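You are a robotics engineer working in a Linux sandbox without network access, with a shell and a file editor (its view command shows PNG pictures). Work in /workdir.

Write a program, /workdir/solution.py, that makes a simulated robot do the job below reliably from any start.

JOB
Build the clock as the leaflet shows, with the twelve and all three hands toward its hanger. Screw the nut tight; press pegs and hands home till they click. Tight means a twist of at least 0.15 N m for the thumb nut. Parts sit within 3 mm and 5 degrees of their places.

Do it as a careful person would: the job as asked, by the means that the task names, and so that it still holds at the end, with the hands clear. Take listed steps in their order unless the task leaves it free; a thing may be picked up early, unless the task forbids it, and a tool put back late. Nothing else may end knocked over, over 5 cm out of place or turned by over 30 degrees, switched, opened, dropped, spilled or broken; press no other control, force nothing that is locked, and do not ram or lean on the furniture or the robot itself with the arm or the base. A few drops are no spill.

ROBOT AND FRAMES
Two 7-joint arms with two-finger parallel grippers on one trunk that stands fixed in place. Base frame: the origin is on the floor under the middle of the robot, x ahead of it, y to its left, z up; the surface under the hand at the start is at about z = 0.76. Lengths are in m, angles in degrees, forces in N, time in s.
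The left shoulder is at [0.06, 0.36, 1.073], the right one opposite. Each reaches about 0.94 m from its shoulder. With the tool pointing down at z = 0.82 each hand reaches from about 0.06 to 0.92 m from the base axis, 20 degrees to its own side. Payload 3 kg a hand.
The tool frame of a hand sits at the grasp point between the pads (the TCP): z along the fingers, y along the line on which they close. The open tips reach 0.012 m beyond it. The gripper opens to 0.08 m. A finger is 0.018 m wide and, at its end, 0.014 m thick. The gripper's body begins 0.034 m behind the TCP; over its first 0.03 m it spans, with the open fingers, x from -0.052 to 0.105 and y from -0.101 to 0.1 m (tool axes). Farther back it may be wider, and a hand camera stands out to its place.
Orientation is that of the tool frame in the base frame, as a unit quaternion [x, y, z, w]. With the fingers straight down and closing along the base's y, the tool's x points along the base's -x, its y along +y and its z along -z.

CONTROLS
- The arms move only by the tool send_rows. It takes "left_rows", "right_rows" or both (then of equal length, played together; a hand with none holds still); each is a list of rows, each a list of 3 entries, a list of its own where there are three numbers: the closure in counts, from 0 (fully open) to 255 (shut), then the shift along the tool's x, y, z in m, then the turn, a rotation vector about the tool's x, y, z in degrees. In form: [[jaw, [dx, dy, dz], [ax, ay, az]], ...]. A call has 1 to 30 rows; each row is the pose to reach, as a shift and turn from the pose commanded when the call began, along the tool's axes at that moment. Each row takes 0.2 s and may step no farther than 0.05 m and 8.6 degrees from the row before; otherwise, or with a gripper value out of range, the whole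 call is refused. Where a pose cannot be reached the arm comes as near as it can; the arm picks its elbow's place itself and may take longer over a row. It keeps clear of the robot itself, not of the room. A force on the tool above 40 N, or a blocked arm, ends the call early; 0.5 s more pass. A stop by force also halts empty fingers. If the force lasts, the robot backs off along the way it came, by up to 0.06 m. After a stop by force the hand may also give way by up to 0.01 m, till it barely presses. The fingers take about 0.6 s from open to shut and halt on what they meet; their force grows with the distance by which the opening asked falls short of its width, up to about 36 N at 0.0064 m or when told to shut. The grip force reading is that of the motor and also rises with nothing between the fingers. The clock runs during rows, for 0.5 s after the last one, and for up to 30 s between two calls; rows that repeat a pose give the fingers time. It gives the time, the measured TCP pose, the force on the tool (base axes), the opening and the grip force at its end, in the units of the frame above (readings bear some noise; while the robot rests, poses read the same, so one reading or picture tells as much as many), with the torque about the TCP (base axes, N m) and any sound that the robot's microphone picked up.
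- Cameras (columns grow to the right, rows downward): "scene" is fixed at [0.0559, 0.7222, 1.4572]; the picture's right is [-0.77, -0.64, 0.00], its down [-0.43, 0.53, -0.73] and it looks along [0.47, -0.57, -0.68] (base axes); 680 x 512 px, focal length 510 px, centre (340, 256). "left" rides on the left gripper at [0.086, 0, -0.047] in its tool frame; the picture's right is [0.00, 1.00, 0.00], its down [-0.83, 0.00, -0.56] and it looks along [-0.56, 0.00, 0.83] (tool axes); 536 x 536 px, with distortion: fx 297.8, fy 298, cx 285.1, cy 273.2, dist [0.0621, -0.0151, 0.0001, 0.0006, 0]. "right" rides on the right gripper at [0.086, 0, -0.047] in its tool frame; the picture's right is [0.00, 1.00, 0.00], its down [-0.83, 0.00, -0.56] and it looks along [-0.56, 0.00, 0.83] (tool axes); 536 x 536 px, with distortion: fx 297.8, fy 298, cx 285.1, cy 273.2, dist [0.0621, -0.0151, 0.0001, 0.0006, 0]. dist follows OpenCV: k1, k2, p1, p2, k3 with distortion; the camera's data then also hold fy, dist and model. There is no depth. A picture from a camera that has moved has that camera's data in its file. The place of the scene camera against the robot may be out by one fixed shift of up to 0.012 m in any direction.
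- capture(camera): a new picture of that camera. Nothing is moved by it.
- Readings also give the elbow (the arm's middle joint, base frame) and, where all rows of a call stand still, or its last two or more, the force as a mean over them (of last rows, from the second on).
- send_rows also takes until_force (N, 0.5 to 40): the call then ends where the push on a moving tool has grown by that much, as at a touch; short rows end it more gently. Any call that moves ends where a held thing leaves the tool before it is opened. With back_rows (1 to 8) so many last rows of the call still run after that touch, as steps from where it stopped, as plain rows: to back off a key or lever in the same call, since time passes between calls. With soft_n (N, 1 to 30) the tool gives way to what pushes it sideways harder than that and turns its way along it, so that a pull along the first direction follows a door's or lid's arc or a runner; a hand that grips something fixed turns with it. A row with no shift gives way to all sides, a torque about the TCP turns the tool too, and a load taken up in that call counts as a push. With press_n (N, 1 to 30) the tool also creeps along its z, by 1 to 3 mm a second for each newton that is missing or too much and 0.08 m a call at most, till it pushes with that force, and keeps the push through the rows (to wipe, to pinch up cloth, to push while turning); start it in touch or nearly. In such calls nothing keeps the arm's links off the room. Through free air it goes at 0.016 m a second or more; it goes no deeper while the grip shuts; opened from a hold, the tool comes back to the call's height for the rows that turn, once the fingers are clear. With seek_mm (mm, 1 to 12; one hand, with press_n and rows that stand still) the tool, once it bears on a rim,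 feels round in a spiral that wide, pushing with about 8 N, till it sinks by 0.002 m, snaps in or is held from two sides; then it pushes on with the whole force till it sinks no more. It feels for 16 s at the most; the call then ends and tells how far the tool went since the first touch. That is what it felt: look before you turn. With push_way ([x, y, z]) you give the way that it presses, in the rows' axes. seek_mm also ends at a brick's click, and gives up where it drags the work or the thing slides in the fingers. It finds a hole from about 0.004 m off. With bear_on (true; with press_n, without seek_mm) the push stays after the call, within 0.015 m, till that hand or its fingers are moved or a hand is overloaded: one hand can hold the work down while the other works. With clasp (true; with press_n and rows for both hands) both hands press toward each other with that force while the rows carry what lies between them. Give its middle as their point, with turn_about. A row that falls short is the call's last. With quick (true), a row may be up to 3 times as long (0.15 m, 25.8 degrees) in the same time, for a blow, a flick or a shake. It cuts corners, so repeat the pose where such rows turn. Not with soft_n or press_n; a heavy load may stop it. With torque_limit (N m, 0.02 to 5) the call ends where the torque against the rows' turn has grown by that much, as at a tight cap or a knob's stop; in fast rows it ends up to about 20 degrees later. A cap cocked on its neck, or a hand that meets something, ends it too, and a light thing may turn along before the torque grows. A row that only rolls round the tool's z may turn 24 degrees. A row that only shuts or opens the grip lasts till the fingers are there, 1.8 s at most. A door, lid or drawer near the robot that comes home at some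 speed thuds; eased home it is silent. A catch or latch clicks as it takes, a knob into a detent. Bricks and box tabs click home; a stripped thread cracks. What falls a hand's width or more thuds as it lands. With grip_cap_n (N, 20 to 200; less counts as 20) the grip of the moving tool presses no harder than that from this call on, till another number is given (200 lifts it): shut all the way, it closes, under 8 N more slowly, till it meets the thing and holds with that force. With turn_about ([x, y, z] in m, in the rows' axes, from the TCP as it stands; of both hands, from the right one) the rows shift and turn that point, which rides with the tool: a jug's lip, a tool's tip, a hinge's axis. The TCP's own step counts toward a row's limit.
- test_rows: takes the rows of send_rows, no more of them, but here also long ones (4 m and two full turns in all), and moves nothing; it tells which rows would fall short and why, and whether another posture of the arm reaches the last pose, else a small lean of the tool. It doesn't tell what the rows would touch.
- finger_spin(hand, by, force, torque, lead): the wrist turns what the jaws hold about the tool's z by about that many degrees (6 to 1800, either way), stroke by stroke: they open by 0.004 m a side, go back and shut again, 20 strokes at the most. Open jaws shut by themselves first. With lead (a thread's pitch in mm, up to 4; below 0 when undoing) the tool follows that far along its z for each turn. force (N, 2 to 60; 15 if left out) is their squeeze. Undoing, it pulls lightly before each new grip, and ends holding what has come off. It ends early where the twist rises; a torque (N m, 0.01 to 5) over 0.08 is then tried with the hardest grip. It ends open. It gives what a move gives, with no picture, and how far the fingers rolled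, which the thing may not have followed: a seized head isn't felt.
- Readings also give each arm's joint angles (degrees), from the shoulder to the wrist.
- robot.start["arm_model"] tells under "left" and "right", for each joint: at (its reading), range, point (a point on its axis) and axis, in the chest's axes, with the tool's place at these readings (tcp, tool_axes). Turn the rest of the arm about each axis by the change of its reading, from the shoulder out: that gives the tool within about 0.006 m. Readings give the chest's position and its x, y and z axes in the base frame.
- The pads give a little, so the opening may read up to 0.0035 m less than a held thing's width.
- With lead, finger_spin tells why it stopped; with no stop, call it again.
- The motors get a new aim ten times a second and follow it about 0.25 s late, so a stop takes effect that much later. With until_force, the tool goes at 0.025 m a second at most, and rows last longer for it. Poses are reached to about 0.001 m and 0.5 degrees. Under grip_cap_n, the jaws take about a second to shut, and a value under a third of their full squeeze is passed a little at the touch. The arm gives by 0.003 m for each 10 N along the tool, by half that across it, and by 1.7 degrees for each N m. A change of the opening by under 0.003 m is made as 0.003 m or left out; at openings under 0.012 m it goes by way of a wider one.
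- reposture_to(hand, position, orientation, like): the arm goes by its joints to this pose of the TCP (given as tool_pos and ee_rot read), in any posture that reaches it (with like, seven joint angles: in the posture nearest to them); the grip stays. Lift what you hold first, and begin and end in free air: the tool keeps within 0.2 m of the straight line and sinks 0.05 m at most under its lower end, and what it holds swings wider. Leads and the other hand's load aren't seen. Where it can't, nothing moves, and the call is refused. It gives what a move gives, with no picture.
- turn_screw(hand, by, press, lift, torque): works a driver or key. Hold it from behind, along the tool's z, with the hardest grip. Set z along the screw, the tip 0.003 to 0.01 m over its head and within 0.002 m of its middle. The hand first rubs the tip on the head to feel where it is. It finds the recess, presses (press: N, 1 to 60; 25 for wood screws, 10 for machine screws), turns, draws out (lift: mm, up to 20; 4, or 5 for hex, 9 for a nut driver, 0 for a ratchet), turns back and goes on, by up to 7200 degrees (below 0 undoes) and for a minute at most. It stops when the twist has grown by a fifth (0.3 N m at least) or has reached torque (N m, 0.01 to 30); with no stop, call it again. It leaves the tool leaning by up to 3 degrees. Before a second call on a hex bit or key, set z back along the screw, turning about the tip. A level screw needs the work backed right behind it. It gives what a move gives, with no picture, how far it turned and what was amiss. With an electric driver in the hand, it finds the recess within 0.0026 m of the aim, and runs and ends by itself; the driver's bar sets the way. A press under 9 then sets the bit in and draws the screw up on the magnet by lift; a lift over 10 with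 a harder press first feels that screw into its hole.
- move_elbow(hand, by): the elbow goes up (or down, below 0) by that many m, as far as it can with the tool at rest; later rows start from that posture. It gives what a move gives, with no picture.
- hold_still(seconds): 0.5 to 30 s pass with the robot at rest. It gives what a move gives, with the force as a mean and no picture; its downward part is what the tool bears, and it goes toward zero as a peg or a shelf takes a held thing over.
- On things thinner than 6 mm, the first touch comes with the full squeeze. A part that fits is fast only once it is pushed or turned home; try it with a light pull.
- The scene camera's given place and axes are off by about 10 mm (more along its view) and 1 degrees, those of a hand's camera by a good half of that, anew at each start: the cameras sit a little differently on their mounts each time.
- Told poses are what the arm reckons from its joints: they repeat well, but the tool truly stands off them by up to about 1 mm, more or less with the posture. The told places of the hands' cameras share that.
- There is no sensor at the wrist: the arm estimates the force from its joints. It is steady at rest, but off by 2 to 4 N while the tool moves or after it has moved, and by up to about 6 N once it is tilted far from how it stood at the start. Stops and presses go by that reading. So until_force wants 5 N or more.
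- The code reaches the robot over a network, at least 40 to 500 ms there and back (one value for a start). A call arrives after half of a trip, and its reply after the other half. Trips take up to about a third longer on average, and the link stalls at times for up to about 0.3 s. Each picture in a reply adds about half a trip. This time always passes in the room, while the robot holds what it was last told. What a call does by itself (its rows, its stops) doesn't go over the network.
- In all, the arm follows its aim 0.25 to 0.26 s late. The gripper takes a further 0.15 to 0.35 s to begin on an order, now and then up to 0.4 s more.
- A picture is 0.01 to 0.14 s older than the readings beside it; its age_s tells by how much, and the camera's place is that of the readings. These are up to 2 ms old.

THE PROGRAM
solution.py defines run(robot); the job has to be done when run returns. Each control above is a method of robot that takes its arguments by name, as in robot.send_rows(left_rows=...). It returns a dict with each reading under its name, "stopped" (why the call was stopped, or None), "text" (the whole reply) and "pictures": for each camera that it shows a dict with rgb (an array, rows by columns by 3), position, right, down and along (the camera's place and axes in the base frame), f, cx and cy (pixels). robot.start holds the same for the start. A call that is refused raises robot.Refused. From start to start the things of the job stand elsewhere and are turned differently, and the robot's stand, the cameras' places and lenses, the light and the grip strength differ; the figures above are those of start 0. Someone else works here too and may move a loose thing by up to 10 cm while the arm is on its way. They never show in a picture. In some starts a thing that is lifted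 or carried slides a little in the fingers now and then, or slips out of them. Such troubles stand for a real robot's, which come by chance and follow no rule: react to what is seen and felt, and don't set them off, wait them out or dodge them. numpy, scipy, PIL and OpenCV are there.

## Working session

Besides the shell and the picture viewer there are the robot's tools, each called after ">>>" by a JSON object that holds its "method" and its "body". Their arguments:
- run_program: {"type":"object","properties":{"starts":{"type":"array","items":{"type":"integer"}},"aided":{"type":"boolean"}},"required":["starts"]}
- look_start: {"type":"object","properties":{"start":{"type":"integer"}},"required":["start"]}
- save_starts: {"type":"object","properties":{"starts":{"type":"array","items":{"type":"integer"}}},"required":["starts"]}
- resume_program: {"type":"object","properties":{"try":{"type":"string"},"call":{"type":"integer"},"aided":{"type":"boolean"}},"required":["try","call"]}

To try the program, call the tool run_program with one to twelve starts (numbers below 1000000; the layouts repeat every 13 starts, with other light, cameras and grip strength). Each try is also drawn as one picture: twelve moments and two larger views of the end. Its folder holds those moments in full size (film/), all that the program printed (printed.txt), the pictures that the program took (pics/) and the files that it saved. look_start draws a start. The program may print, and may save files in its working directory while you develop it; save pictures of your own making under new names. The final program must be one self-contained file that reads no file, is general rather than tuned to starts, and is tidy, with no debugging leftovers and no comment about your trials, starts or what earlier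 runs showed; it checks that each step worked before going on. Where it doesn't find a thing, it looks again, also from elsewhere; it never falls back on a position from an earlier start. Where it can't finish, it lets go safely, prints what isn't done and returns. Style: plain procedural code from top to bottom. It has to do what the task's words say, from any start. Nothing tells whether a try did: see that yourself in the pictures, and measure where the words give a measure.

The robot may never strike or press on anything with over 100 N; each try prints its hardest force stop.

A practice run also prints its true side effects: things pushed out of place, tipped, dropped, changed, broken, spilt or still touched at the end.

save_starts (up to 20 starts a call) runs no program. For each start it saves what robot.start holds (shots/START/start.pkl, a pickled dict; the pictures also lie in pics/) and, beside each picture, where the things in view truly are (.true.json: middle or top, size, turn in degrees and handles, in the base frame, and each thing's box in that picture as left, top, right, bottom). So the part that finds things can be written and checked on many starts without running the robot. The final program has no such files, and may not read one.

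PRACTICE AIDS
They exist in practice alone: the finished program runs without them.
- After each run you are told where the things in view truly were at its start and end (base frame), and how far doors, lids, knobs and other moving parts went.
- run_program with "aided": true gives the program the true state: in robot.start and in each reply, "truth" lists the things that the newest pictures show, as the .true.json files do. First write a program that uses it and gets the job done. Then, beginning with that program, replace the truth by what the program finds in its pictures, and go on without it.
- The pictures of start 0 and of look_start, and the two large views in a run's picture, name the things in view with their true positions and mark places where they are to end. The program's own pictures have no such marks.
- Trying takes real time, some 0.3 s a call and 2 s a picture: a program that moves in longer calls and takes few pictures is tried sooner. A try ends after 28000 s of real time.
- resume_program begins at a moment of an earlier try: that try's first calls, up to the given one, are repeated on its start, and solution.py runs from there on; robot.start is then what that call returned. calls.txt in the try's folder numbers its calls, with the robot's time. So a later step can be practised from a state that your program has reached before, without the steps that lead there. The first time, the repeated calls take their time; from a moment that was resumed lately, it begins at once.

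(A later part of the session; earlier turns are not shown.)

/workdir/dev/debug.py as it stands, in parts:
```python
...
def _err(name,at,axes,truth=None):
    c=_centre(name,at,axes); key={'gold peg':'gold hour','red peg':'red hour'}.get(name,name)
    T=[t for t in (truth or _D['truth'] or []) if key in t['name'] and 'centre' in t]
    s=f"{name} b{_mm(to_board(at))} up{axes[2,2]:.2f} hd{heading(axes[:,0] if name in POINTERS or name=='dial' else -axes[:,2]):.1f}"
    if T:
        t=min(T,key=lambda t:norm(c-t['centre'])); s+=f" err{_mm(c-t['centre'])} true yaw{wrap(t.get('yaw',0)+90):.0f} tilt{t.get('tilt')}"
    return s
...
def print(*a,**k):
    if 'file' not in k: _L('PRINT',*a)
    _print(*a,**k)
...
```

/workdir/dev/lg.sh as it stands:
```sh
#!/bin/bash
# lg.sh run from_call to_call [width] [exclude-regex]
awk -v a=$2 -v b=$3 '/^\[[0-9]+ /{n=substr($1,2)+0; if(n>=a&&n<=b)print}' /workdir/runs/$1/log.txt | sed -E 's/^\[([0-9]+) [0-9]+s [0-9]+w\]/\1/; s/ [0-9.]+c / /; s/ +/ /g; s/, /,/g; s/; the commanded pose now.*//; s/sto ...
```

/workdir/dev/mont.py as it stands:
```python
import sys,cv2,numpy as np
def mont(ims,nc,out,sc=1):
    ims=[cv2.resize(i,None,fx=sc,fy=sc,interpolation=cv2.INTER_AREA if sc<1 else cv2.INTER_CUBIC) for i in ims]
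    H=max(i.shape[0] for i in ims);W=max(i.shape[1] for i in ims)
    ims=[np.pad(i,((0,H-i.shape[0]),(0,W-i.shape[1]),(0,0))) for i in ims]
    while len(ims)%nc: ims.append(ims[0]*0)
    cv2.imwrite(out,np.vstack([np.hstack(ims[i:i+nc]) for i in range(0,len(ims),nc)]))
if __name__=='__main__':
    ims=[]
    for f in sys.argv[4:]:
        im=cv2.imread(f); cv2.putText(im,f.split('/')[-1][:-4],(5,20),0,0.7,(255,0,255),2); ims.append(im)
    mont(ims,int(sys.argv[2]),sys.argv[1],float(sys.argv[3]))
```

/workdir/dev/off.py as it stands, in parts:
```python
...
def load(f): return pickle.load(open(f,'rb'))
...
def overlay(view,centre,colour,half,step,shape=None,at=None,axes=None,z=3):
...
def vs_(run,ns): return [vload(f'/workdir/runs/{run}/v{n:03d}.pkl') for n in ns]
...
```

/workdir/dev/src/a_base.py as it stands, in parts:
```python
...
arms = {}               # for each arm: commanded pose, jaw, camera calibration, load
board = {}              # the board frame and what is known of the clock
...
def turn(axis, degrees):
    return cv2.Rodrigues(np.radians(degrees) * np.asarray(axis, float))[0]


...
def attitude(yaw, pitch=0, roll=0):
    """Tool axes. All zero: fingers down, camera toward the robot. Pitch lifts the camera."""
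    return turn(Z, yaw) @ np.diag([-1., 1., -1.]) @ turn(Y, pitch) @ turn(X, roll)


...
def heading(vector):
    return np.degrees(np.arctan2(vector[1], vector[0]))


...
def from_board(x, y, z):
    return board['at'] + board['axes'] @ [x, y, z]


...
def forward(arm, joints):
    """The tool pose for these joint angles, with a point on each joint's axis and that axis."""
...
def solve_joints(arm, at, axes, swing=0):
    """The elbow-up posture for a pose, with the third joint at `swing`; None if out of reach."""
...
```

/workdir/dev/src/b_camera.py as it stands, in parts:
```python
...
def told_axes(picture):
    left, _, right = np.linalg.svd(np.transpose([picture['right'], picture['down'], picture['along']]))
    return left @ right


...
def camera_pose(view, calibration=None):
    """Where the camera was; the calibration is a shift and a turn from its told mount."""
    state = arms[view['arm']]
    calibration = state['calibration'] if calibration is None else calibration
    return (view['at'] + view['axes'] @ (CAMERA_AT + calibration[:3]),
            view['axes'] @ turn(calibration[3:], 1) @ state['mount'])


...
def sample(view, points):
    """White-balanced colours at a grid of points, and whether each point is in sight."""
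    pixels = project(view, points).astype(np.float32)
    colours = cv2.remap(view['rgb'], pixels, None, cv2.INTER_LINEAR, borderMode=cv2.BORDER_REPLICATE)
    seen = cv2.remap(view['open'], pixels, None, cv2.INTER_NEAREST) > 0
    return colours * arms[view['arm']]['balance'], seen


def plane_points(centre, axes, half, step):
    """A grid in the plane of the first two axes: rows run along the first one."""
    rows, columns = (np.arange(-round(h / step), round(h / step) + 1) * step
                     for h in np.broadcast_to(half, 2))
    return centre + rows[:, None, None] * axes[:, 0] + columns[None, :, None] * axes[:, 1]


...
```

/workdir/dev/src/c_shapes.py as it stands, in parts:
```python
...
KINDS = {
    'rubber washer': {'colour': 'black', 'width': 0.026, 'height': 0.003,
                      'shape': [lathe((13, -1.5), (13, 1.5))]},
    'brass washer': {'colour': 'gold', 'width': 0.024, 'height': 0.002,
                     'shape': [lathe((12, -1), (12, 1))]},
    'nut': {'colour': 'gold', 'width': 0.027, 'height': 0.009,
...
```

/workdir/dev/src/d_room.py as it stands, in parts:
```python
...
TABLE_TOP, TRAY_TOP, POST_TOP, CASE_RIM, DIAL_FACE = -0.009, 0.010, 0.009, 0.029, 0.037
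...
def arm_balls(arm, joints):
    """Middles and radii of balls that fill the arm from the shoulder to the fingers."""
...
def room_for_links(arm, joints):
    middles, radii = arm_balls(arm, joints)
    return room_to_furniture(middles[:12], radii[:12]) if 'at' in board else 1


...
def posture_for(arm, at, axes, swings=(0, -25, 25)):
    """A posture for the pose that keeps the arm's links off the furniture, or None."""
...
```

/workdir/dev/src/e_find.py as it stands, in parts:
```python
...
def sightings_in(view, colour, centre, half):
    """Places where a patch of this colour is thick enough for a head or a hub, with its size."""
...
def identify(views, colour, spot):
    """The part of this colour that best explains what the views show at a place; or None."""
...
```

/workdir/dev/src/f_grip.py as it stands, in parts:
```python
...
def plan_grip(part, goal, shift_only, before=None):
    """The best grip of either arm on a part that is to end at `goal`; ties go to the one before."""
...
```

```bash
cd /workdir; F="prior|look_again|plan_grip|survey|step_aside"; a=$(grep "screw_nut" runs/027_start6/log.txt | head -1 | sed -E 's/^\[([0-9]+).*/\1/'); dev/lg.sh 027_start6 $a 400 170 "$F" | sed -E 's/true yaw/ty/; s/\{.press_n.: 22,.seek_mm.: 3\}/SEEK/'; echo; dev/lg.sh 027_start7 105 160 200 "prior"
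```

```text
162 seen_on_shaft v41 nut b[-54.8,225.8,57.0] up1.00 hd-66.5 err[0.4,-0.2,4.0] ty168 tilt0
162 locate_shaft v41 True [0.5707 0.1009 0.7697]
162 attempt v41 ==== screw_nut nut True
171 pick_up v43 right fit gap 0.0126
173 see_load v44 right hold[-0.1,0.1,8.7] ax[ 0.01 -0. -1. ] red peg b[15.9,224.9,84.3] up1.00 hd161.8 err[-0.9,0.2,0.8] ty45 tilt0
173 track_dial v44 [0.5704 0.0979 0.8068] 0.81
176 right {uf6} [0.6508,0.0943,0.8281] F [0.9,1.3,2.0] gap 0.0126 ["TOUCH r5
180 right SEEK [0.6422,0.0993,0.8209] F [-0.6,0.9,5.0] gap 0.0126 ['the right tool went since the first touch: [-0.0002,-0.0001,-0.0056]','heard: 
182 attempt v44 ==== set_peg 12 True
191 pick_up v46 right fit gap 0.0126
193 see_load v47 right hold[-0.2,0.1,8.8] ax[ 0.02 -0. -1. ] gold peg b[6.6,188.4,83.4] up1.00 hd120.4 err[-0.6,0.6,0.9] ty-28 tilt3
193 track_dial v47 [0.5698 0.0988 0.806 ] 0.93
196 right {uf6} [0.6373,0.0558,0.8285] F [1.8,-0.3,1.7] gap 0.0126 ["TOUCH r5
199 right {uf6} [0.6335,0.0639,0.828] F [2.5,1.0,2.4] gap 0.0126 ["TOUCH r5
202 right {uf6} [0.6338,0.0614,0.8285] F [-0.8,0.0,1.0] gap 0.0126 ["TOUCH r5
205 right {uf6} [0.6314,0.0647,0.8286] F [1.4,-1.2,1.9] gap 0.0126 ["TOUCH r4
208 right {uf6} [0.6322,0.0627,0.8285] F [1.0,1.3,2.6] gap 0.0126 ["TOUCH r5
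211 right {uf6} [0.634,0.0643,0.8296] F [0.0,0.5,1.1] gap 0.0126 ["TOUCH r4
214 right {uf6} [0.635,0.0605,0.8285] F [1.4,-0.2,0.7] gap 0.0126 ["TOUCH r5
217 right {uf6} [0.6313,0.0665,0.8287] F [0.6,-0.2,2.0] gap 0.0126 ["TOUCH r4
220 right {uf6} [0.6334,0.0639,0.8274] F [1.7,1.0,3.6] gap 0.0126 ["TOUCH r5
221 right SEEK [0.6333,0.0636,0.8216] F [0.7,-0.9,4.8] gap 0.0126 ['the right tool went since the first touch: [-0.0001,-0.0001,-0.0055]','heard: 
223 attempt v47 ==== set_peg 1 True
233 pick_up v49 right fit gap 0.0129
236 see_load v50 right hold[0.4,0.2,10.0] ax[-0. 0. -1.] hour hand b[-56.4,225.8,108.3] up1.00 hd2.8
238 locate_shaft v51 True [0.57 0.0999 0.7694]
241 right {uf6} [0.5704,0.1009,0.8532] F [2.1,-0.5,3.2] gap 0.0129 ["TOUCH r8
242 right {'press_n': 9,'seek_mm': 2} [0.5714,0.0996,0.8449] F [0.2,-0.1,3.5] gap 0.0129 ['the right tool went since the first touch: [0.0009,-0.0016,-0.0082]','stopped i
244 right {'press_n': 22} [0.5714,0.1001,0.8437] F [-8.8,-7.0,22.7] gap 0.0129 ['heard: snap']
250 locate_shaft v53 True [0.5703 0.1 0.7693]
250 seen_on_shaft v53 hour hand b[-55.4,226.0,64.2] up1.00 hd0.5
250 attempt v53 ==== press_hand hour hand True
263 PRINT Setback: the minute hand cannot be gripped where it lies.
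278 locate_shaft v65 True [0.5717 0.0989 0.7694]
278 seen_on_shaft v65 None
327 pick_up v86 right fit gap 0.0133
330 see_load v87 right hold[0.5,0.1,9.0] ax[-0.06 -0. -1. ] minute hand b[-54.3,224.5,109.4] up1.00 hd-0.8
332 locate_shaft v88 True [0.5699 0.1008 0.7692]
335 right {uf6} [0.5703,0.1013,0.8654] F [1.1,0.4,0.5] gap 0.0133 ["TOUCH r4
336 right {'press_n': 9,'seek_mm': 2} [0.5678,0.0987,0.8611] F [1.7,0.1,1.3] gap 0.0133 ['the right tool went since the first touch: [-0.0023,-0.003,-0.0001]','stopped in
337 right {uf6} [0.5678,0.0988,0.8612] F [1.1,0.6,1.1] gap 0.0133 ["TOUCH r3
338 right {'press_n': 9,'seek_mm': 2} [0.5689,0.0996,0.8518] F [1.4,1.4,2.6] gap 0.0133 ['the right tool went since the first touch: [0.0008,0.0009,-0.0094]','heard: snap
345 locate_shaft v90 True [0.5693 0.0999 0.7693]
345 seen_on_shaft v90 minute hand b[-56.8,225.8,73.8] up1.00 hd1.1
345 attempt v90 ==== press_hand minute hand True
354 pick_up v92 left fit gap 0.0115
358 see_load v93 left hold[-0.1,-0.1,9.0] ax[ 0.03 -0. -1. ] second hand b[-56.8,226.4,107.9] up1.00 hd2.2
360 locate_shaft v94 True [0.5685 0.1002 0.7694]
364 left {'press_n': 22} [0.5693,0.0994,0.8617] F [-3.8,3.4,21.8] gap 0.0115 ['heard: snap']
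370 locate_shaft v96 True [0.5689 0.0999 0.7693]
370 seen_on_shaft v96 second hand b[-57.3,225.8,83.8] up1.00 hd-0.3
370 attempt v96 ==== press_hand second hand True
372 attempt v96 ==== draw_back None True

111 seen_on_shaft v35 brass washer b[-57.9,225.7,49.6] up1.00 hd-42.3 err[-0.4,-0.2,1.6] true yaw0 tilt0
111 attempt v35 ==== fit_washer brass washer True
111 plan_grip v35 right shift c8.2 [-59,13,-11] b[-127.0,-204.4,12.0] w0.027 o0.035
113 look_again v36 nut b[-127.2,-201.8,2.4] up1.00 hd96.7 err[-0.7,-1.4,1.3] true yaw-164 tilt29 q0.96 n1
113 plan_grip v36 right fit c1.8 [-45,0,0] b[-127.2,-201.8,12.9] w0.027 o0.035
116 look_again v37 nut b[-126.6,-201.0,1.3] up0.89 hd89.3 err[-0.2,-0.6,0.2] true yaw-164 tilt29 q0.93 n2
116 plan_grip v37 right shift c8.9 [-90,27,0] b[-126.8,-206.3,12.0] w0.027 o0.035
118 reposture_to right {} [0.5089,-0.4129,0.8377] F [-0.2,-0.3,-2.7] gap 0.0349 ['the right wrist leant on something,up to 49 N','hardest press of base,trunk or arm so far: 37 N','stopped (right hand)
118 PRINT Setback: the right arm did not get where it was sent.
119 right {} [0.5062,-0.412,0.8394] F [0.1,-1.2,-2.8] gap 0.0349 ['the right wrist leant on something,up to 40 N','hardest press of base,trunk or arm so far: 37 N','stopped in row 2 (right hand): the 
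120 right {} [0.506,-0.412,0.8393] F [0.1,-1.2,-2.8] gap 0.08 ['the right wrist leant on something,up to 5 N','hardest press of base,trunk or arm so far: 37 N']
121 reposture_to right {} [0.6211,-0.3247,1.0144] F [-0.6,-1.6,-4.0] gap 0.08 ['the right wrist leant on something,up to 4 N','hardest press of base,trunk or arm so far: 37 N']
123 reposture_to right {} [0.6184,-0.1464,1.0151] F [0.2,-1.4,-5.0] gap 0.08 ['hardest press of base,trunk or arm so far: 37 N']
125 reposture_to right {} [0.6161,0.0442,1.0143] F [-0.7,-1.1,-4.3] gap 0.08 ['hardest press of base,trunk or arm so far: 37 N']
127 left {} [0.4199,0.3603,1.0596] F [-2.1,-1.2,-1.9] gap 0.08 ['hardest press of base,trunk or arm so far: 37 N']
128 reposture_to right {} [0.4201,-0.3607,1.0596] F [0.4,0.2,-2.2] gap 0.08 ['hardest press of base,trunk or arm so far: 37 N']
128 step_aside v40 right True
129 reposture_to left {} [0.6142,0.2044,1.0147] F [-1.8,-2.3,-1.2] gap 0.08 ['hardest press of base,trunk or arm so far: 37 N']
131 reposture_to left {} [0.6124,0.3936,1.0146] F [-1.0,-0.5,0.0] gap 0.08 ['hardest press of base,trunk or arm so far: 37 N']
132 survey v42 
133 reposture_to right {} [0.5698,0.0986,0.887] F [-0.2,0.0,-1.4] gap 0.08 ['hardest press of base,trunk or arm so far: 37 N']
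135 right {} [0.6199,0.1007,0.9181] F [0.1,-0.6,-2.3] gap 0.08 ['hardest press of base,trunk or arm so far: 37 N']
136 seen_on_shaft v44 None
136 plan_grip v44 right shift c7.9 [-90,27,0] b[-126.8,-206.3,12.0] w0.027 o0.035
137 reposture_to right {} [0.5218,-0.4077,0.8381] F [-0.7,-1.5,-2.4] gap 0.08 ['the right wrist leant on something,up to 11 N','hardest press of base,trunk or arm so far: 37 N','stopped (right hand): 
137 PRINT Setback: the right arm did not get where it was sent.
138 right {} [0.5176,-0.4061,0.8407] F [-0.1,0.2,-2.4] gap 0.08 ['the right wrist leant on something,up to 31 N','hardest press of base,trunk or arm so far: 37 N','stopped in row 2 (right hand): the a
139 reposture_to right {} [0.62,-0.325,1.0151] F [-0.2,-2.3,-4.7] gap 0.08 ['the right wrist leant on something,up to 6 N','hardest press of base,trunk or arm so far: 37 N']
141 reposture_to right {} [0.6189,-0.1466,1.0153] F [-0.7,-1.2,-2.7] gap 0.08 ['hardest press of base,trunk or arm so far: 37 N']
143 reposture_to right {} [0.6159,0.0443,1.015] F [0.2,-2.3,-4.2] gap 0.08 ['hardest press of base,trunk or arm so far: 37 N']
145 reposture_to right {} [0.4203,-0.3611,1.0601] F [0.0,-0.4,-2.4] gap 0.08 ['hardest press of base,trunk or arm so far: 37 N']
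145 step_aside v47 right True
146 reposture_to left {} [0.6145,0.2054,1.0149] F [-1.5,-1.4,-1.1] gap 0.08 ['hardest press of base,trunk or arm so far: 37 N']
148 reposture_to left {} [0.6122,0.3931,1.0152] F [-0.7,0.1,-2.2] gap 0.08 ['hardest press of base,trunk or arm so far: 37 N']
149 survey v49 
150 reposture_to right {} [0.5693,0.0998,0.8862] F [0.2,-0.1,-1.8] gap 0.08 ['hardest press of base,trunk or arm so far: 37 N']
152 right {} [0.6199,0.0997,0.9173] F [-2.7,0.8,-2.9] gap 0.08 ['hardest press of base,trunk or arm so far: 37 N']
153 seen_on_shaft v51 None
153 plan_grip v51 right shift c7.9 [-90,27,0] b[-126.8,-206.3,12.0] w0.027 o0.035
154 reposture_to right {} [0.5189,-0.4073,0.8379] F [-0.3,-2.2,-1.5] gap 0.08 ['the right wrist leant on something,up to 29 N','hardest press of base,trunk or arm so far: 37 N','stopped (right hand): 
154 PRINT Setback: the right arm did not get where it was sent.
154 attempt v51 ==== screw_nut nut False
155 right {} [0.5156,-0.4063,0.8405] F [-0.4,-1.2,-2.4] gap 0.08 ['the right wrist leant on something,up to 28 N','hardest press of base,trunk or arm so far: 37 N','stopped in row 2 (right hand): the 
156 reposture_to right {} [0.4196,-0.3599,1.0599] F [-0.4,-1.6,-2.6] gap 0.08 ['the right wrist leant on something,up to 11 N','hardest press of base,trunk or arm so far: 37 N']
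156 step_aside v51 right True
157 reposture_to left {} [0.4199,0.36,1.06] F [-1.3,-0.9,-3.3] gap 0.08 ['hardest press of base,trunk or arm so far: 37 N']
157 step_aside v51 left True
157 attempt v51 ==== draw_back None True
```

```bash
cd /workdir; ls runs/027_start7/film; dev/lg.sh 027_start7 118 118 600; cat > dev/t1.py <<'E'
from off import *
v=vs_('027_start7',[37])[0]
print(board['at'],heading(board['axes'][:,0]))
nut=[p for p in parts if p['kind']=='nut'][0]
g=plan_grip(nut,board['shaft'],False); ax=g['axes']; at=g['at']-ax@[0.06,0,0.09]
for a in (g['at'],at,np.array([0.5089,-0.4129,0.8377])):
    j=posture_for('right',a,ax); P=forward('right',j)[2]
    print(a,j.round(0),room_for_links('right',j),'elbow',P[3],'wrist',P[5],P[6])
E
cd dev; python t1.py
```

```text
00_0s.png
01_18s.png
02_29s.png
03_48s.png
04_79s.png
05_90s.png
06_111s.png
07_128s.png
08_153s.png
09_182s.png
10_211s.png
11_256s.png
118 reposture_to right {} [0.5089,-0.4129,0.8377] F [-0.2,-0.3,-2.7] gap 0.0349 ['the right wrist leant on something,up to 49 N','hardest press of base,trunk or arm so far: 37 N','stopped (right hand): the arm was blocked (hand on something outside); the commanded pose is now the measured one']
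118 PRINT Setback: the right arm did not get where it was sent.
[ 0.6301 -0.1252  0.769 ] 0.6716755251649135
[ 0.5053 -0.3284  0.7818] [  4.  20.   0. 146.   0.  14.  49.] 0.16176251802053587 elbow [ 0.2454 -0.347   1.3416] wrist [ 0.4175 -0.3347  0.9888] [ 0.5053 -0.3285  0.8818]
[ 0.5477 -0.3709  0.8718] [ -1.  10.   0. 140.   0.  30.  44.] 0.15530392389352995 elbow [ 0.1962 -0.3632  1.3699] wrist [ 0.4597 -0.3689  1.0788] [ 0.5477 -0.3709  0.9718]
[ 0.5089 -0.4129  0.8377] [ -7.  11.   0. 147.   0.  22.  38.] 0.11374342653992206 elbow [ 0.1998 -0.3766  1.3678] wrist [ 0.4213 -0.4026  1.0445] [ 0.5087 -0.413   0.9375]
```

View /workdir/runs/027_start7/film.png

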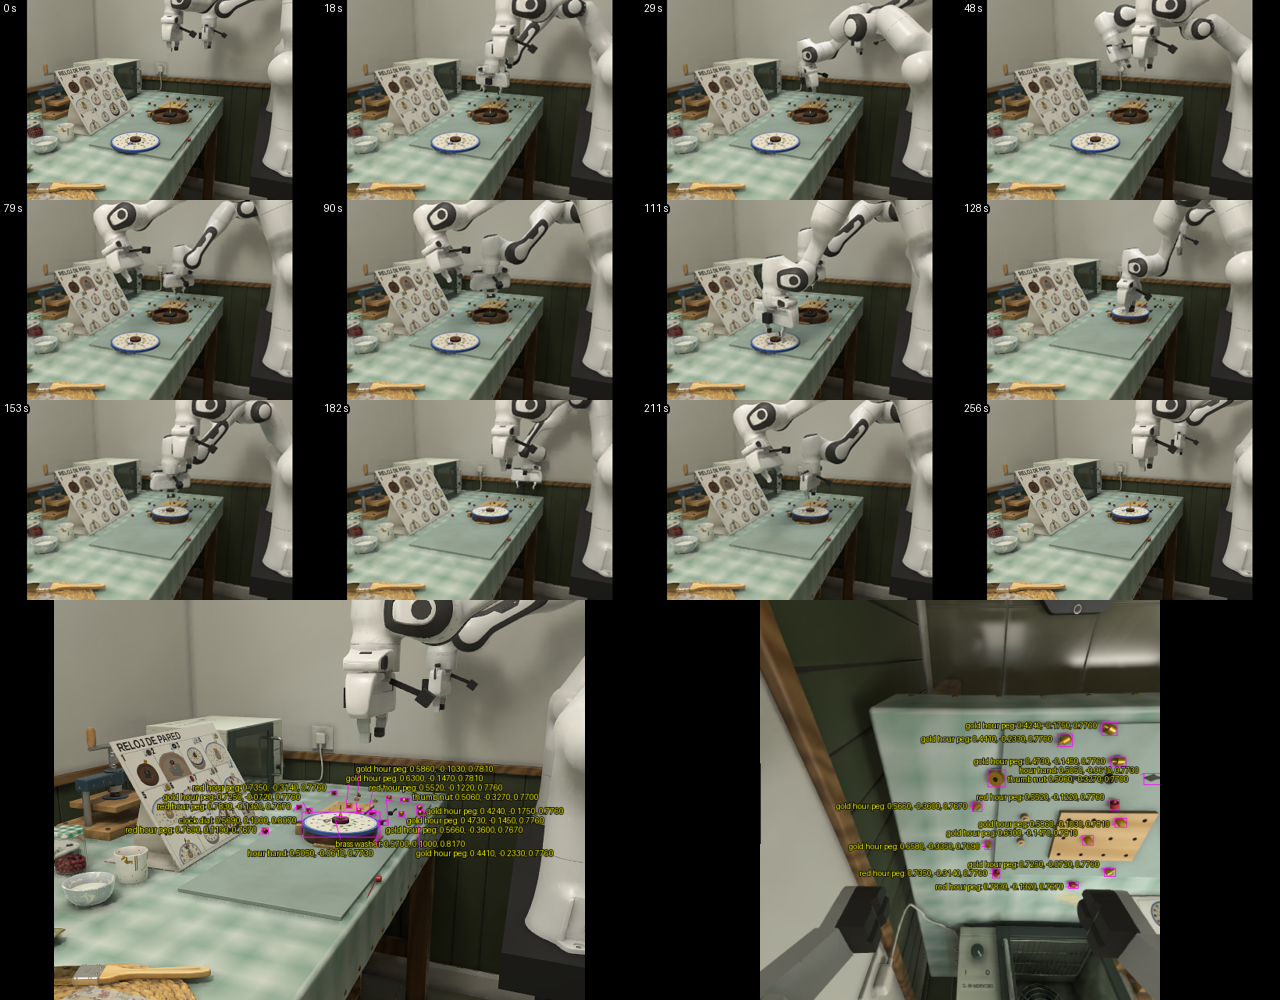

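```bash
cd /workdir; cat > dev/t1.py <<'E'
from off import *
v=vs_('027_start7',[37])[0]
ax=attitude(-90,27)
for a in (np.array([0.5089,-0.4129,0.8377]),np.array([0.5218,-0.4077,0.8381]),np.array([.505,-.425,.835])):
  for sw in (0,-25,25):
    j=solve_joints('right',a,ax,sw)
    if j is None: continue
    P=forward('right',j)[2]; m,r=arm_balls('right',j)
    print(a,sw,j.round(0),round(room_for_links('right',j),3),'elbow',P[3],'wrist',P[5],P[6])
# wall measurement: foot line of the wall on the table plane
for run,n in (('027_start7',14),('027_start6',14),('027_start12',14)):
    v=vs_(run,[n])[0]
    pts=plane_points(from_board(0.0,-0.42,TABLE_TOP),board['axes'],(0.25,0.15),0.001)
    c,s=sample(v,pts); im=np.clip(c[...,::-1],0,255).astype(np.uint8).copy()
    for y in (-0.45,-0.49): im[::4,int(round((y+0.57)*1000))]=(0,0,255)
    cv2.imwrite(f'/tmp/w{run[-1]}.png',im)
cv2.imwrite('/tmp/o.png',np.hstack([cv2.imread(f'/tmp/w{k}.png') for k in '762']))
E
cd dev; python t1.py
```

```text
[ 0.5089 -0.4129  0.8377] 0 [-13.  14.   0. 140.  42.  41.  41.] 0.023 elbow [ 0.2126 -0.3944  1.3598] wrist [ 0.4508 -0.4479  1.0521] [ 0.5088 -0.4584  0.9268]
[ 0.5089 -0.4129  0.8377] -25 [ 13.  16. -25. 139.  50.  45.  36.] 0.023 elbow [ 0.2211 -0.3599  1.3572] wrist [ 0.4565 -0.4438  1.0542] [ 0.5088 -0.4584  0.9268]
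[ 0.5089 -0.4129  0.8377] 25 [-38.  15.  25. 141.  34.  37.  47.] 0.023 elbow [ 0.2034 -0.4288  1.3584] wrist [ 0.4446 -0.4533  1.0494] [ 0.5088 -0.4583  0.9268]
[ 0.5218 -0.4077  0.8381] 0 [-12.  15.   0. 138.  42.  41.  42.] 0.028 elbow [ 0.2192 -0.3933  1.3563] wrist [ 0.4622 -0.4438  1.052 ] [ 0.5217 -0.4532  0.9272]
[ 0.5218 -0.4077  0.8381] -25 [ 13.  17. -25. 137.  50.  46.  37.] 0.028 elbow [ 0.2277 -0.3561  1.3533] wrist [ 0.4682 -0.4394  1.0542] [ 0.5217 -0.4532  0.9272]
[ 0.5218 -0.4077  0.8381] 25 [-37.  17.  25. 139.  33.  37.  49.] 0.028 elbow [ 0.2099 -0.4305  1.3546] wrist [ 0.4557 -0.4499  1.0489] [ 0.5217 -0.4531  0.9272]
[ 0.505 -0.425  0.835] 0 [-14.  14.   0. 140.  42.  41.  40.] 0.011 elbow [ 0.2132 -0.3992  1.3589] wrist [ 0.4482 -0.459   1.05  ] [ 0.5049 -0.4705  0.9241]
[ 0.505 -0.425  0.835] -25 [ 11.  16. -25. 139.  49.  46.  35.] 0.011 elbow [ 0.2229 -0.3641  1.3562] wrist [ 0.4541 -0.4549  1.052 ] [ 0.5049 -0.4705  0.9241]
[ 0.505 -0.425  0.835] 25 [-40.  16.  25. 141.  33.  37.  46.] 0.011 elbow [ 0.2027 -0.4342  1.3574] wrist [ 0.4416 -0.4645  1.0471] [ 0.5049 -0.4704  0.9241]
```

View /tmp/o.png

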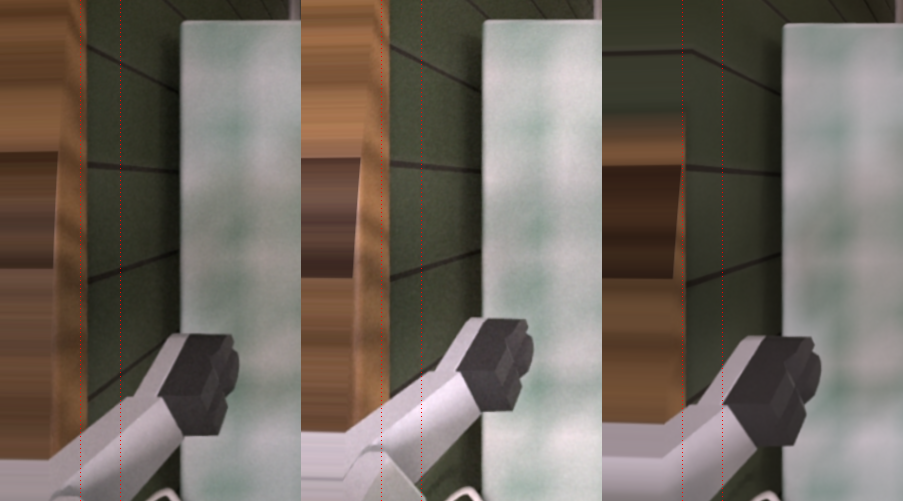

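```bash
cd /workdir; cat > dev/t1.py <<'E'
from off import *
import itertools
for run,ns in (('027_start7',[1,2,3,4,5,6,7,14,15,16,36,38,39]),('027_start12',[1,2,3,4,5,6,7,14,15,16])):
    V=vs_(run,ns); V=[v for v in V if v['arm']=='right']; vs_(run,[18])
    for v in V[:7]:
        if v['n']<=7: v['at']=v['at']-arms['right']['offset']
    for z0,hz,tag in ((0.04,0.04,'panel'),(0.13,0.04,'rail'),(0.2,0.06,'upper')):
      res=[]
      for y in np.arange(-0.50,-0.385,0.005):
        pts=plane_points(from_board(0.05,y,z0),np.c_[Z,board['axes'][:,0]],(hz,0.3),0.002)
        S=[sample(v,pts) for v in V]; S=[(cv2.GaussianBlur(np.log(c.mean(-1)+5),(0,0),1),s) for c,s in S]
        S=[(g-cv2.GaussianBlur(g,(0,0),5),cv2.erode(s.astype(np.uint8),np.ones((11,11)))>0) for g,s in S]
        sc=[np.corrcoef(a[s&t],b[s&t])[0,1] for (a,s),(b,t) in itertools.combinations(S,2) if (s&t).sum()>1500]
        res.append((np.mean(sc) if sc else 0,round(y,3),len(sc)))
      print(run,tag,[(round(a,2),float(b),c) for a,b,c in sorted(res)[::-1][:3]])
V=vs_('027_start7',[14,36,38]); ims=[]
for v in V:
    pts=plane_points(from_board(0.05,-0.43,0.12),np.c_[-Z,-board['axes'][:,0]],(0.15,0.4),0.001)
    c,s=sample(v,pts); ims.append(np.clip(c[...,::-1]*s[...,None],0,255).astype(np.uint8))
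cv2.imwrite('/tmp/o.png',cv2.resize(np.vstack(ims),None,fx=.7,fy=.7))
E
cd dev; python t1.py 2>&1 | sed 's/np.float64//g'
```

```text
027_start7 panel [((0.98), -0.47, 1), ((0.97), -0.465, 1), ((0.97), -0.475, 1)]
027_start7 rail [((0.99), -0.39, 1), (0, -0.395, 0), (0, -0.4, 0)]
027_start7 upper [(0, -0.39, 0), (0, -0.395, 0), (0, -0.4, 0)]
027_start12 panel [(0, -0.39, 0), (0, -0.395, 0), (0, -0.4, 0)]
027_start12 rail [(0, -0.39, 0), (0, -0.395, 0), (0, -0.4, 0)]
027_start12 upper [(0, -0.39, 0), (0, -0.395, 0), (0, -0.4, 0)]
```

View /tmp/o.png

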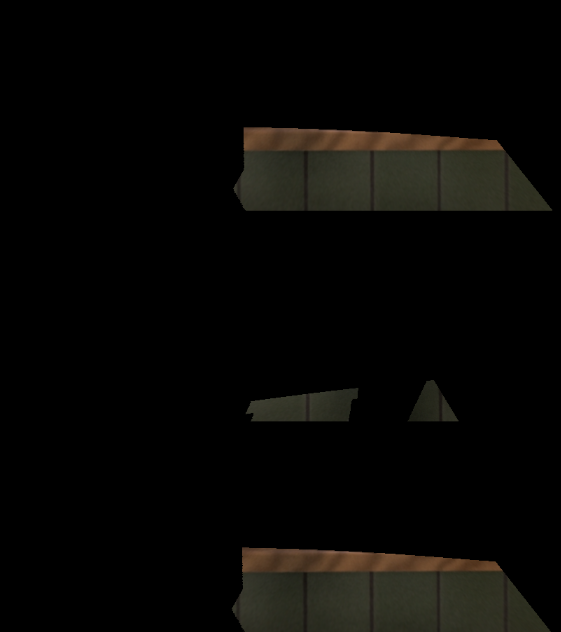

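```bash
cd /workdir; cat > dev/t1.py <<'E'
from off import *
v14=vs_('027_start7',[14])[0]; vs_('027_start7',[18])
st=load('/workdir/shots/7/start.pkl')
def plain(pic):
    ax=told_axes(pic)
    def f(pts):
        l=(pts-pic['position'])@ax; x,y=l[...,0]/l[...,2],l[...,1]/l[...,2]; d=pic.get('dist',[0]*5); r=x*x+y*y; k=1+r*(d[0]+r*d[1])
        px=np.stack([x*k*pic['f']+pic['cx'],y*k*pic['f']+pic['cy']],-1).astype(np.float32)
        return cv2.remap(pic['rgb'],px,None,cv2.INTER_LINEAR)
    return f
fs=[lambda p:np.clip(sample(v14,p)[0]*sample(v14,p)[1][...,None],0,255).astype(np.uint8),plain(st['pictures']['right']),plain(st['pictures']['scene'])]
print(camera_pose(v14)[0],st['pictures']['right']['position'])
cols=[]
for y in (-0.41,-0.43,-0.45):
    pts=plane_points(from_board(0.05,y,0.12),np.c_[-Z,-board['axes'][:,0]],(0.15,0.25),0.001)
    cols.append(np.vstack([f(pts)[...,::-1] for f in fs]))
cv2.imwrite('/tmp/o.png',cv2.resize(np.hstack(cols),None,fx=.8,fy=.8))
E
cd dev; python t1.py 2>&1 | sed 's/np.float64//g'
```

```text
[ 0.5716 -0.3303  1.0964] [ 0.396  -0.3057  1.1464]
```

View /tmp/o.png

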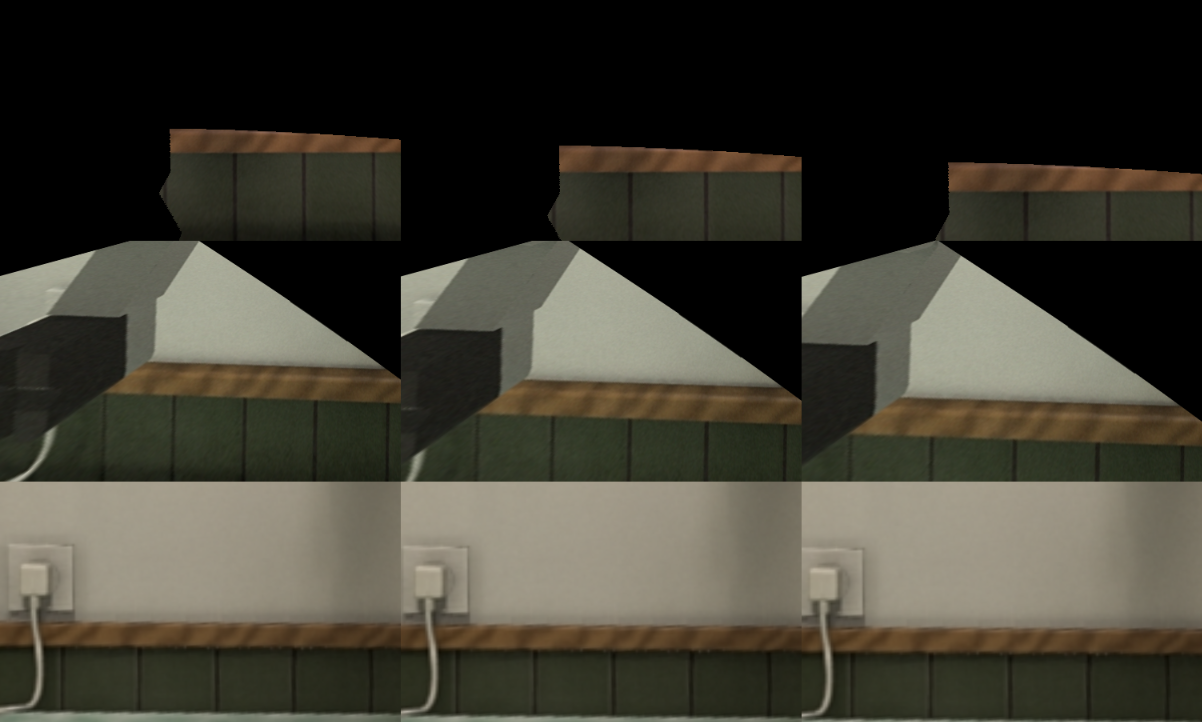

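```bash
cd /workdir; grep -l "leant" runs/*/log.txt; cat > dev/t1.py <<'E'
from off import *
V=vs_('027_start7',[14,15,16,17,18])
st=load('/workdir/shots/7/start.pkl'); pic=st['pictures']['scene']
def proj(pts):
    l=(pts-pic['position'])@told_axes(pic); return (l[...,:2]/l[...,2:]*pic['f']+[pic['cx'],pic['cy']])
pts=plane_points(from_board(0.1,0.2,TABLE_TOP),-board['axes'],(0.38,0.7),0.0015)
best=np.full(pts.shape[:2],9.); im=np.zeros(pts.shape,np.uint8)
for v in V:
    c,s=sample(v,pts); d=np.where(s,np.abs((pts-camera_pose(v)[0])[...,1]),9); m=d<best; best[m]=d[m]; im[m]=np.clip(c[m][:,::-1],0,255)
im=im.copy()
def px(x,y): return int((0.9-y)/0.0015),int((0.48-x)/0.0015)
cv2.line(im,px(.27,-.5),px(.27,.9),(0,0,255)); cv2.line(im,px(.15,.085),px(.15,.9),(0,0,255)); cv2.line(im,px(.15,.085),px(.35,.085),(0,0,255))
cv2.rectangle(im,px(-.21,-.195),px(.12,.645),(255,0,0)); cv2.line(im,px(-.228,-.5),px(-.228,.9),(0,0,255))
sc=cv2.resize(pic['rgb'][...,::-1],None,fx=1.37,fy=1.37)
def ln(a,b,c=(0,0,255)): cv2.line(sc,*[tuple((proj(from_board(*p))*1.37).astype(int)) for p in (a,b)],c)
for y in (.085,.42): ln((.15,y,-.009),(.15+.279*.716,y,.27))
ln((.35,.085,.27),(.35,.42,.27)); ln((.15,.085,-.009),(.15,.42,-.009))
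for z in (-.009,.3): ln((.27,-.39,z),(.27,.085,z),(255,0,255))
for y in (-.39,.085): ln((.27,y,-.009),(.27,y,.3),(255,0,255))
w=min(im.shape[1],sc.shape[1]); cv2.imwrite('/tmp/o.png',np.vstack([im[:,:w],sc[:560,:w]]))
E
cd dev; python t1.py 2>&1 | sed 's/np.float64//g'
```

```text
runs/027_start7/log.txt
```

View /tmp/o.png

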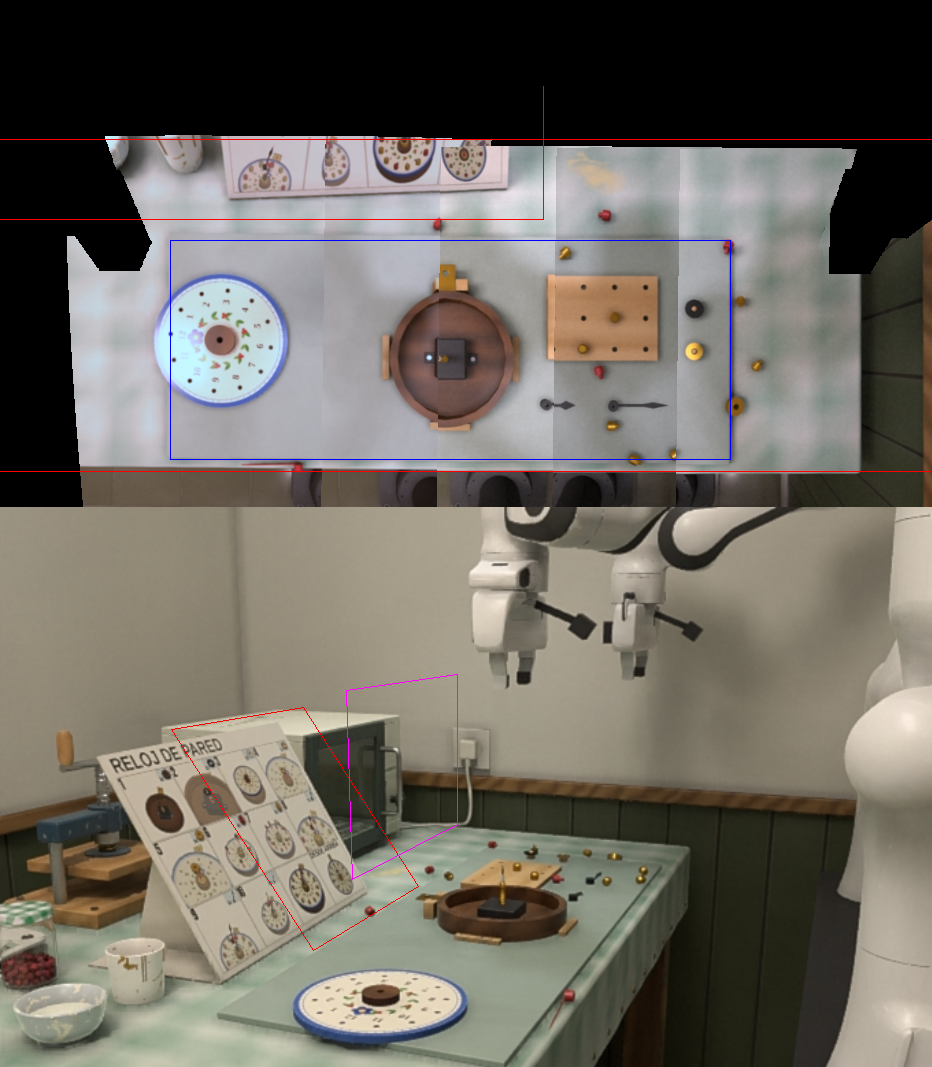

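```bash
cd /workdir; dev/lg.sh 027_start6 250 327 150 "prior|survey|step_aside|locate" | sed -E 's/true yaw/ty/' | head -40; for s in 12 1; do a=$(grep "set_peg 1 " runs/027_start$s/log.txt | head -1 | sed -E 's/^\[([0-9]+).*/\1/'); echo == $s;  dev/lg.sh 027_start$s $a 400 150 "prior|look_again|plan_grip|survey|step_aside|locate|attempt" | sed -E 's/true yaw/ty/; s/\{.press_n.: 9,.seek_mm.: 2\}/SEEK/; s/ F \[[^]]*\]//; s/the (right|left) tool went since the first touch//'; done
```

```text
250 seen_on_shaft v53 hour hand b[-55.4,226.0,64.2] up1.00 hd0.5
250 attempt v53 ==== press_hand hour hand True
263 PRINT Setback: the minute hand cannot be gripped where it lies.
278 seen_on_shaft v65 None
318 plan_grip v84 right fit c1.0 [68,0,0] b[-125.0,-17.6,15.4] w0.015 o0.023
320 look_again v85 minute hand b[-124.1,-18.3,4.2] up1.00 hd-89.0 q0.91 n1
320 plan_grip v85 right fit c0.7 [69,0,0] b[-124.1,-18.3,14.7] w0.015 o0.023
323 look_again v86 minute hand b[-124.3,-17.5,3.4] up1.00 hd-89.1 q0.88 n2
323 plan_grip v86 right fit c1.0 [68,0,0] b[-124.3,-17.5,13.9] w0.015 o0.023
327 pick_up v86 right fit gap 0.0133
== 12
229 pick_up v51 right fit gap 0.0131
232 see_load v52 right hold[0.2,0.1,9.7] ax[-0.02 0. -1. ] hour hand b[-58.9,223.8,108.9] up1.00 hd0.3
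237 right {uf6} [0.4699,-0.0011,0.8628] gap 0.0131 ["TOUCH r4
238 right SEEK [0.4704,0.0002,0.8451] gap 0.0131 [': [0.0002,0.001,-0
239 right {uf6} [0.4705,0.0003,0.8451] gap 0.0131 ["TOUCH r1
240 right {'press_n': 22} [0.4708,0.0002,0.8431] gap 0.0131 ['heard: snap']
246 seen_on_shaft v55 hour hand b[-59.9,224.6,63.9] up1.00 hd-0.6
255 pick_up v57 right fit gap 0.0133
258 see_load v58 right hold[0.5,0.1,9.4] ax[-0.1 0. -0.99] minute hand b[-59.4,224.6,108.7] up0.99 hd2.4
263 right {uf6} [0.4696,-0.0003,0.8537] gap 0.0131 ["TOUCH r6
264 right {'press_n': 22} [0.4699,-0.0001,0.853] gap 0.0131 ['heard: snap']
270 seen_on_shaft v61 minute hand b[-59.2,224.0,74.4] up1.00 hd-2.8
324 pick_up v83 right fit gap 0.0117
326 see_load v84 right hold[0.1,0.0,9.3] ax[-0.01 0. -1. ] second hand b[-60.6,223.5,107.9] up1.00 hd-0.2
331 right {uf6} [0.4691,-0.0014,0.8677] gap 0.0117 ["TOUCH r3
332 right SEEK [0.4707,0.0015,0.8641] gap 0.0118 [': [0.0015,0.0027,-
334 right {'press_n': 22} [0.4709,0.001,0.8624] gap 0.0118 ['heard: snap']
340 seen_on_shaft v87 second hand b[-59.2,225.4,84.5] up1.00 hd-0.1
== 1
222 pick_up v53 right fit gap 0.0132
225 see_load v54 right hold[-0.0,-0.1,10.2] ax[-0. -0. -1.] hour hand b[-55.8,224.9,108.5] up1.00 hd0.1 err[0.4,0.2,1.5] ty0 tilt0
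231 right {'press_n': 22} [0.5718,0.0996,0.8427] gap 0.0132 ['heard: snap']
237 seen_on_shaft v57 hour hand b[-57.0,224.9,65.0] up1.00 hd2.0 err[-0.7,-0.1,2.8] ty1 tilt0
246 pick_up v59 right fit gap 0.0135
249 see_load v60 right hold[0.3,-0.1,8.5] ax[-0.07 -0. -1. ] minute hand b[-57.9,224.5,109.9] up1.00 hd-1.0
254 right {uf6} [0.5703,0.0998,0.8523] gap 0.0135 ["TOUCH r6
255 right {'press_n': 22} [0.5712,0.0997,0.8488] gap 0.0135 ['heard: snap']
261 seen_on_shaft v63 minute hand b[-57.3,225.2,73.2] up1.00 hd2.0
270 pick_up v65 left fit gap 0.0117
274 see_load v66 left hold[-0.2,-0.2,9.4] ax[ 0. -0. -1.] second hand b[-57.1,225.3,107.8] up1.00 hd0.8
279 left {uf6} [0.5705,0.1,0.8634] gap 0.0117 ["TOUCH r3
280 left {'press_n': 22} [0.5708,0.0995,0.8622] gap 0.0117 ['heard: snap']
286 seen_on_shaft v69 second hand b[-57.1,225.4,83.5] up1.00 hd0.4
```

```bash
cd /workdir; grep -E "survey|      .* hand" runs/027_start6/log.txt | cut -c1-110; echo; grep -E "survey|      .* hand" runs/027_start12/log.txt | cut -c1-110; cat dev/sv.py
```

```text
[44 53s 83w] survey v18 18.4c 
      hour hand b[-123.2, 86.0, 4.4] up1.00 hd-90.3 q0.67
[263 515s 821w] survey v58 8.6c 
      second hand b[-125.7, 613.1, 6.6] up0.00 hd-93.2 q0.61
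      minute hand b[257.8, -396.3, -1.5] up0.00 hd-23.6 q0.60
[274 538s 845w] survey v63 8.5c 
      second hand b[-125.5, 612.6, 6.5] up-0.00 hd-93.3 q0.63
[289 563s 872w] survey v70 8.9c 
      second hand b[-125.6, 613.3, 6.4] up0.00 hd-93.2 q0.63
[318 611s 931w] survey v84 12.3c 
      second hand b[-123.4, 613.1, 6.2] up1.00 hd-90.1 q0.66
      minute hand b[-125.0, -17.6, 4.9] up1.00 hd-89.8 q0.62

[44 53s 81w] survey v18 18.1c 
      minute hand b[-125.3, -19.9, 4.7] up1.00 hd-90.0 q0.78
      hour hand b[-125.5, 84.8, 4.8] up1.00 hd-89.4 q0.66
      minute hand b[255.6, -401.8, -1.4] up-0.00 hd38.7 q0.72
[283 522s 816w] survey v66 3.9c 
[312 561s 854w] survey v80 7.2c 
      second hand b[-149.3, 565.6, 8.3] up-1.00 hd-62.3 q0.59
"""python dev/sv.py run first last : redo the survey's part finding on saved views, compare with the truth"""
import sys; sys.path.insert(0,'/workdir/dev')
from off import *
def check(V,found,verbose=False):
    T={}
    for v in V:
        for t in v['truth'] or []:
            if 'centre' in t: T[tuple(t['centre'])]=t
    T=list(T.values()); used=set(); out=[]; errs=[]
    for p in found:
        n=p['kind']; at,ax=p['at'],p['axes']
        c=at-0.0035*ax[:,2] if 'peg' in n else at+ax[:,0]*{'hour hand':.0213,'minute hand':.0363,'second hand':.0388}[n] if n in POINTERS else at
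        i=int(np.argmin([norm(c-t['centre']) for t in T])); t=T[i]; e=c-t['centre']
        tn={'gold hour peg':'gold peg','red hour peg':'red peg','thumb nut':'nut'}.get(t['name'],t['name']); tilt=np.degrees(np.arccos(np.clip(ax[2,2],-1,1)))
        if norm(e)>0.012: out.append(f"?{n} b{(to_board(at)*1000).round()} tilt{tilt:.0f} q{p['quality']:.2f}"); continue
        used.add(i); errs.append(e)
        if verbose or tn!=n or abs(tilt-t['tilt'])>8 or norm(e[:2])>0.003: out.append(f"{n}/{tn} b{(to_board(at)*1000).round()} tilt{tilt:.0f}/{t['tilt']} e{(e*1000).round(1)} q{p['quality']:.2f}")
    out+=[f"MISSED {t['name']} b{(to_board(np.array(t['centre']))*1000).round()} tilt{t['tilt']}" for i,t in enumerate(T) if i not in used and any(k in t['name'] for k in ('peg','nut','washer',' hand'))]
    return out,np.array(errs)
if __name__=='__main__':
    for run in sys.argv[1:]:
        V=vs_(run,range(14,19)); parts.clear(); t0=time.time(); f=spot_rim(V); p=measure_dial(V,f); parts.append(dict(kind="dial",at=p[0],axes=p[1]))
        found=find_parts(V, ('gold', 'red', 'black'), from_board(0.03, 0.17, 0), (0.28, 0.64))
        out,e=check(V,found); print(run,len(found),f'{time.time()-t0:.0f}s mean',(e.mean(0)*1000).round(1),'sd',(e.std(0)*1000).round(1),'minq',round(min(p['quality'] for p in found),2)); print('   '+'\n   '.join(out))
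```

```bash
cd /workdir/dev; cat > t1.py <<'E'
from off import *
items=[]
def add(run,ns,name,b,yaw):
    V=vs_(run,ns); at=from_board(*b)
    V=sorted(V,key=lambda v:norm(camera_pose(v)[0]-at))[:2]
    p=dict(kind=name,at=at,axes=turn(Z,yaw))
    r=identify(V,KINDS[name]['colour'],at); print(run,name,r and (r['kind'],r['quality'],r['axes'][2,2]),[ [round(float(d),4) for d,s in sightings_in(v,KINDS[name]['colour'],at,0.015)] for v in V])
    for v in V: ims.append(cv2.resize(overlay(v,at+p['axes'][:,0]*0.035,KINDS[name]['colour'],0.06,0.0008,KINDS[name]['shape'],at,p['axes'],z=3),(370,370)))
ims=[]
add('027_start6',range(14,19),'minute hand',(-.1243,-.0175,.0045),-89.5)
add('027_start6',range(14,19),'second hand',(-.1234,.613,.005),-90)
add('027_start12',range(14,19),'second hand',(-.149,.5656,.005),-62)
add('027_start1',range(14,19),'hour hand',(-.1245,.085,.0045),-90)
cv2.imwrite('/tmp/o.png',np.vstack([np.hstack(ims[:4]),np.hstack(ims[4:])]))
E
python t1.py 2>&1 | sed 's/np.float64//g'
```

```text
027_start6 minute hand ('minute hand', np.float32(0.56561583), (1.0)) [[0.007], [0.0066]]
027_start6 second hand ('red peg', np.float32(0.88257456), (-1.0)) [[0.0064], []]
027_start12 second hand ('red peg', np.float32(0.58506143), (-1.0)) [[0.0064], [0.0064]]
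027_start1 hour hand ('hour hand', np.float32(0.68711066), (1.0)) [[0.0066], [0.0064]]
```

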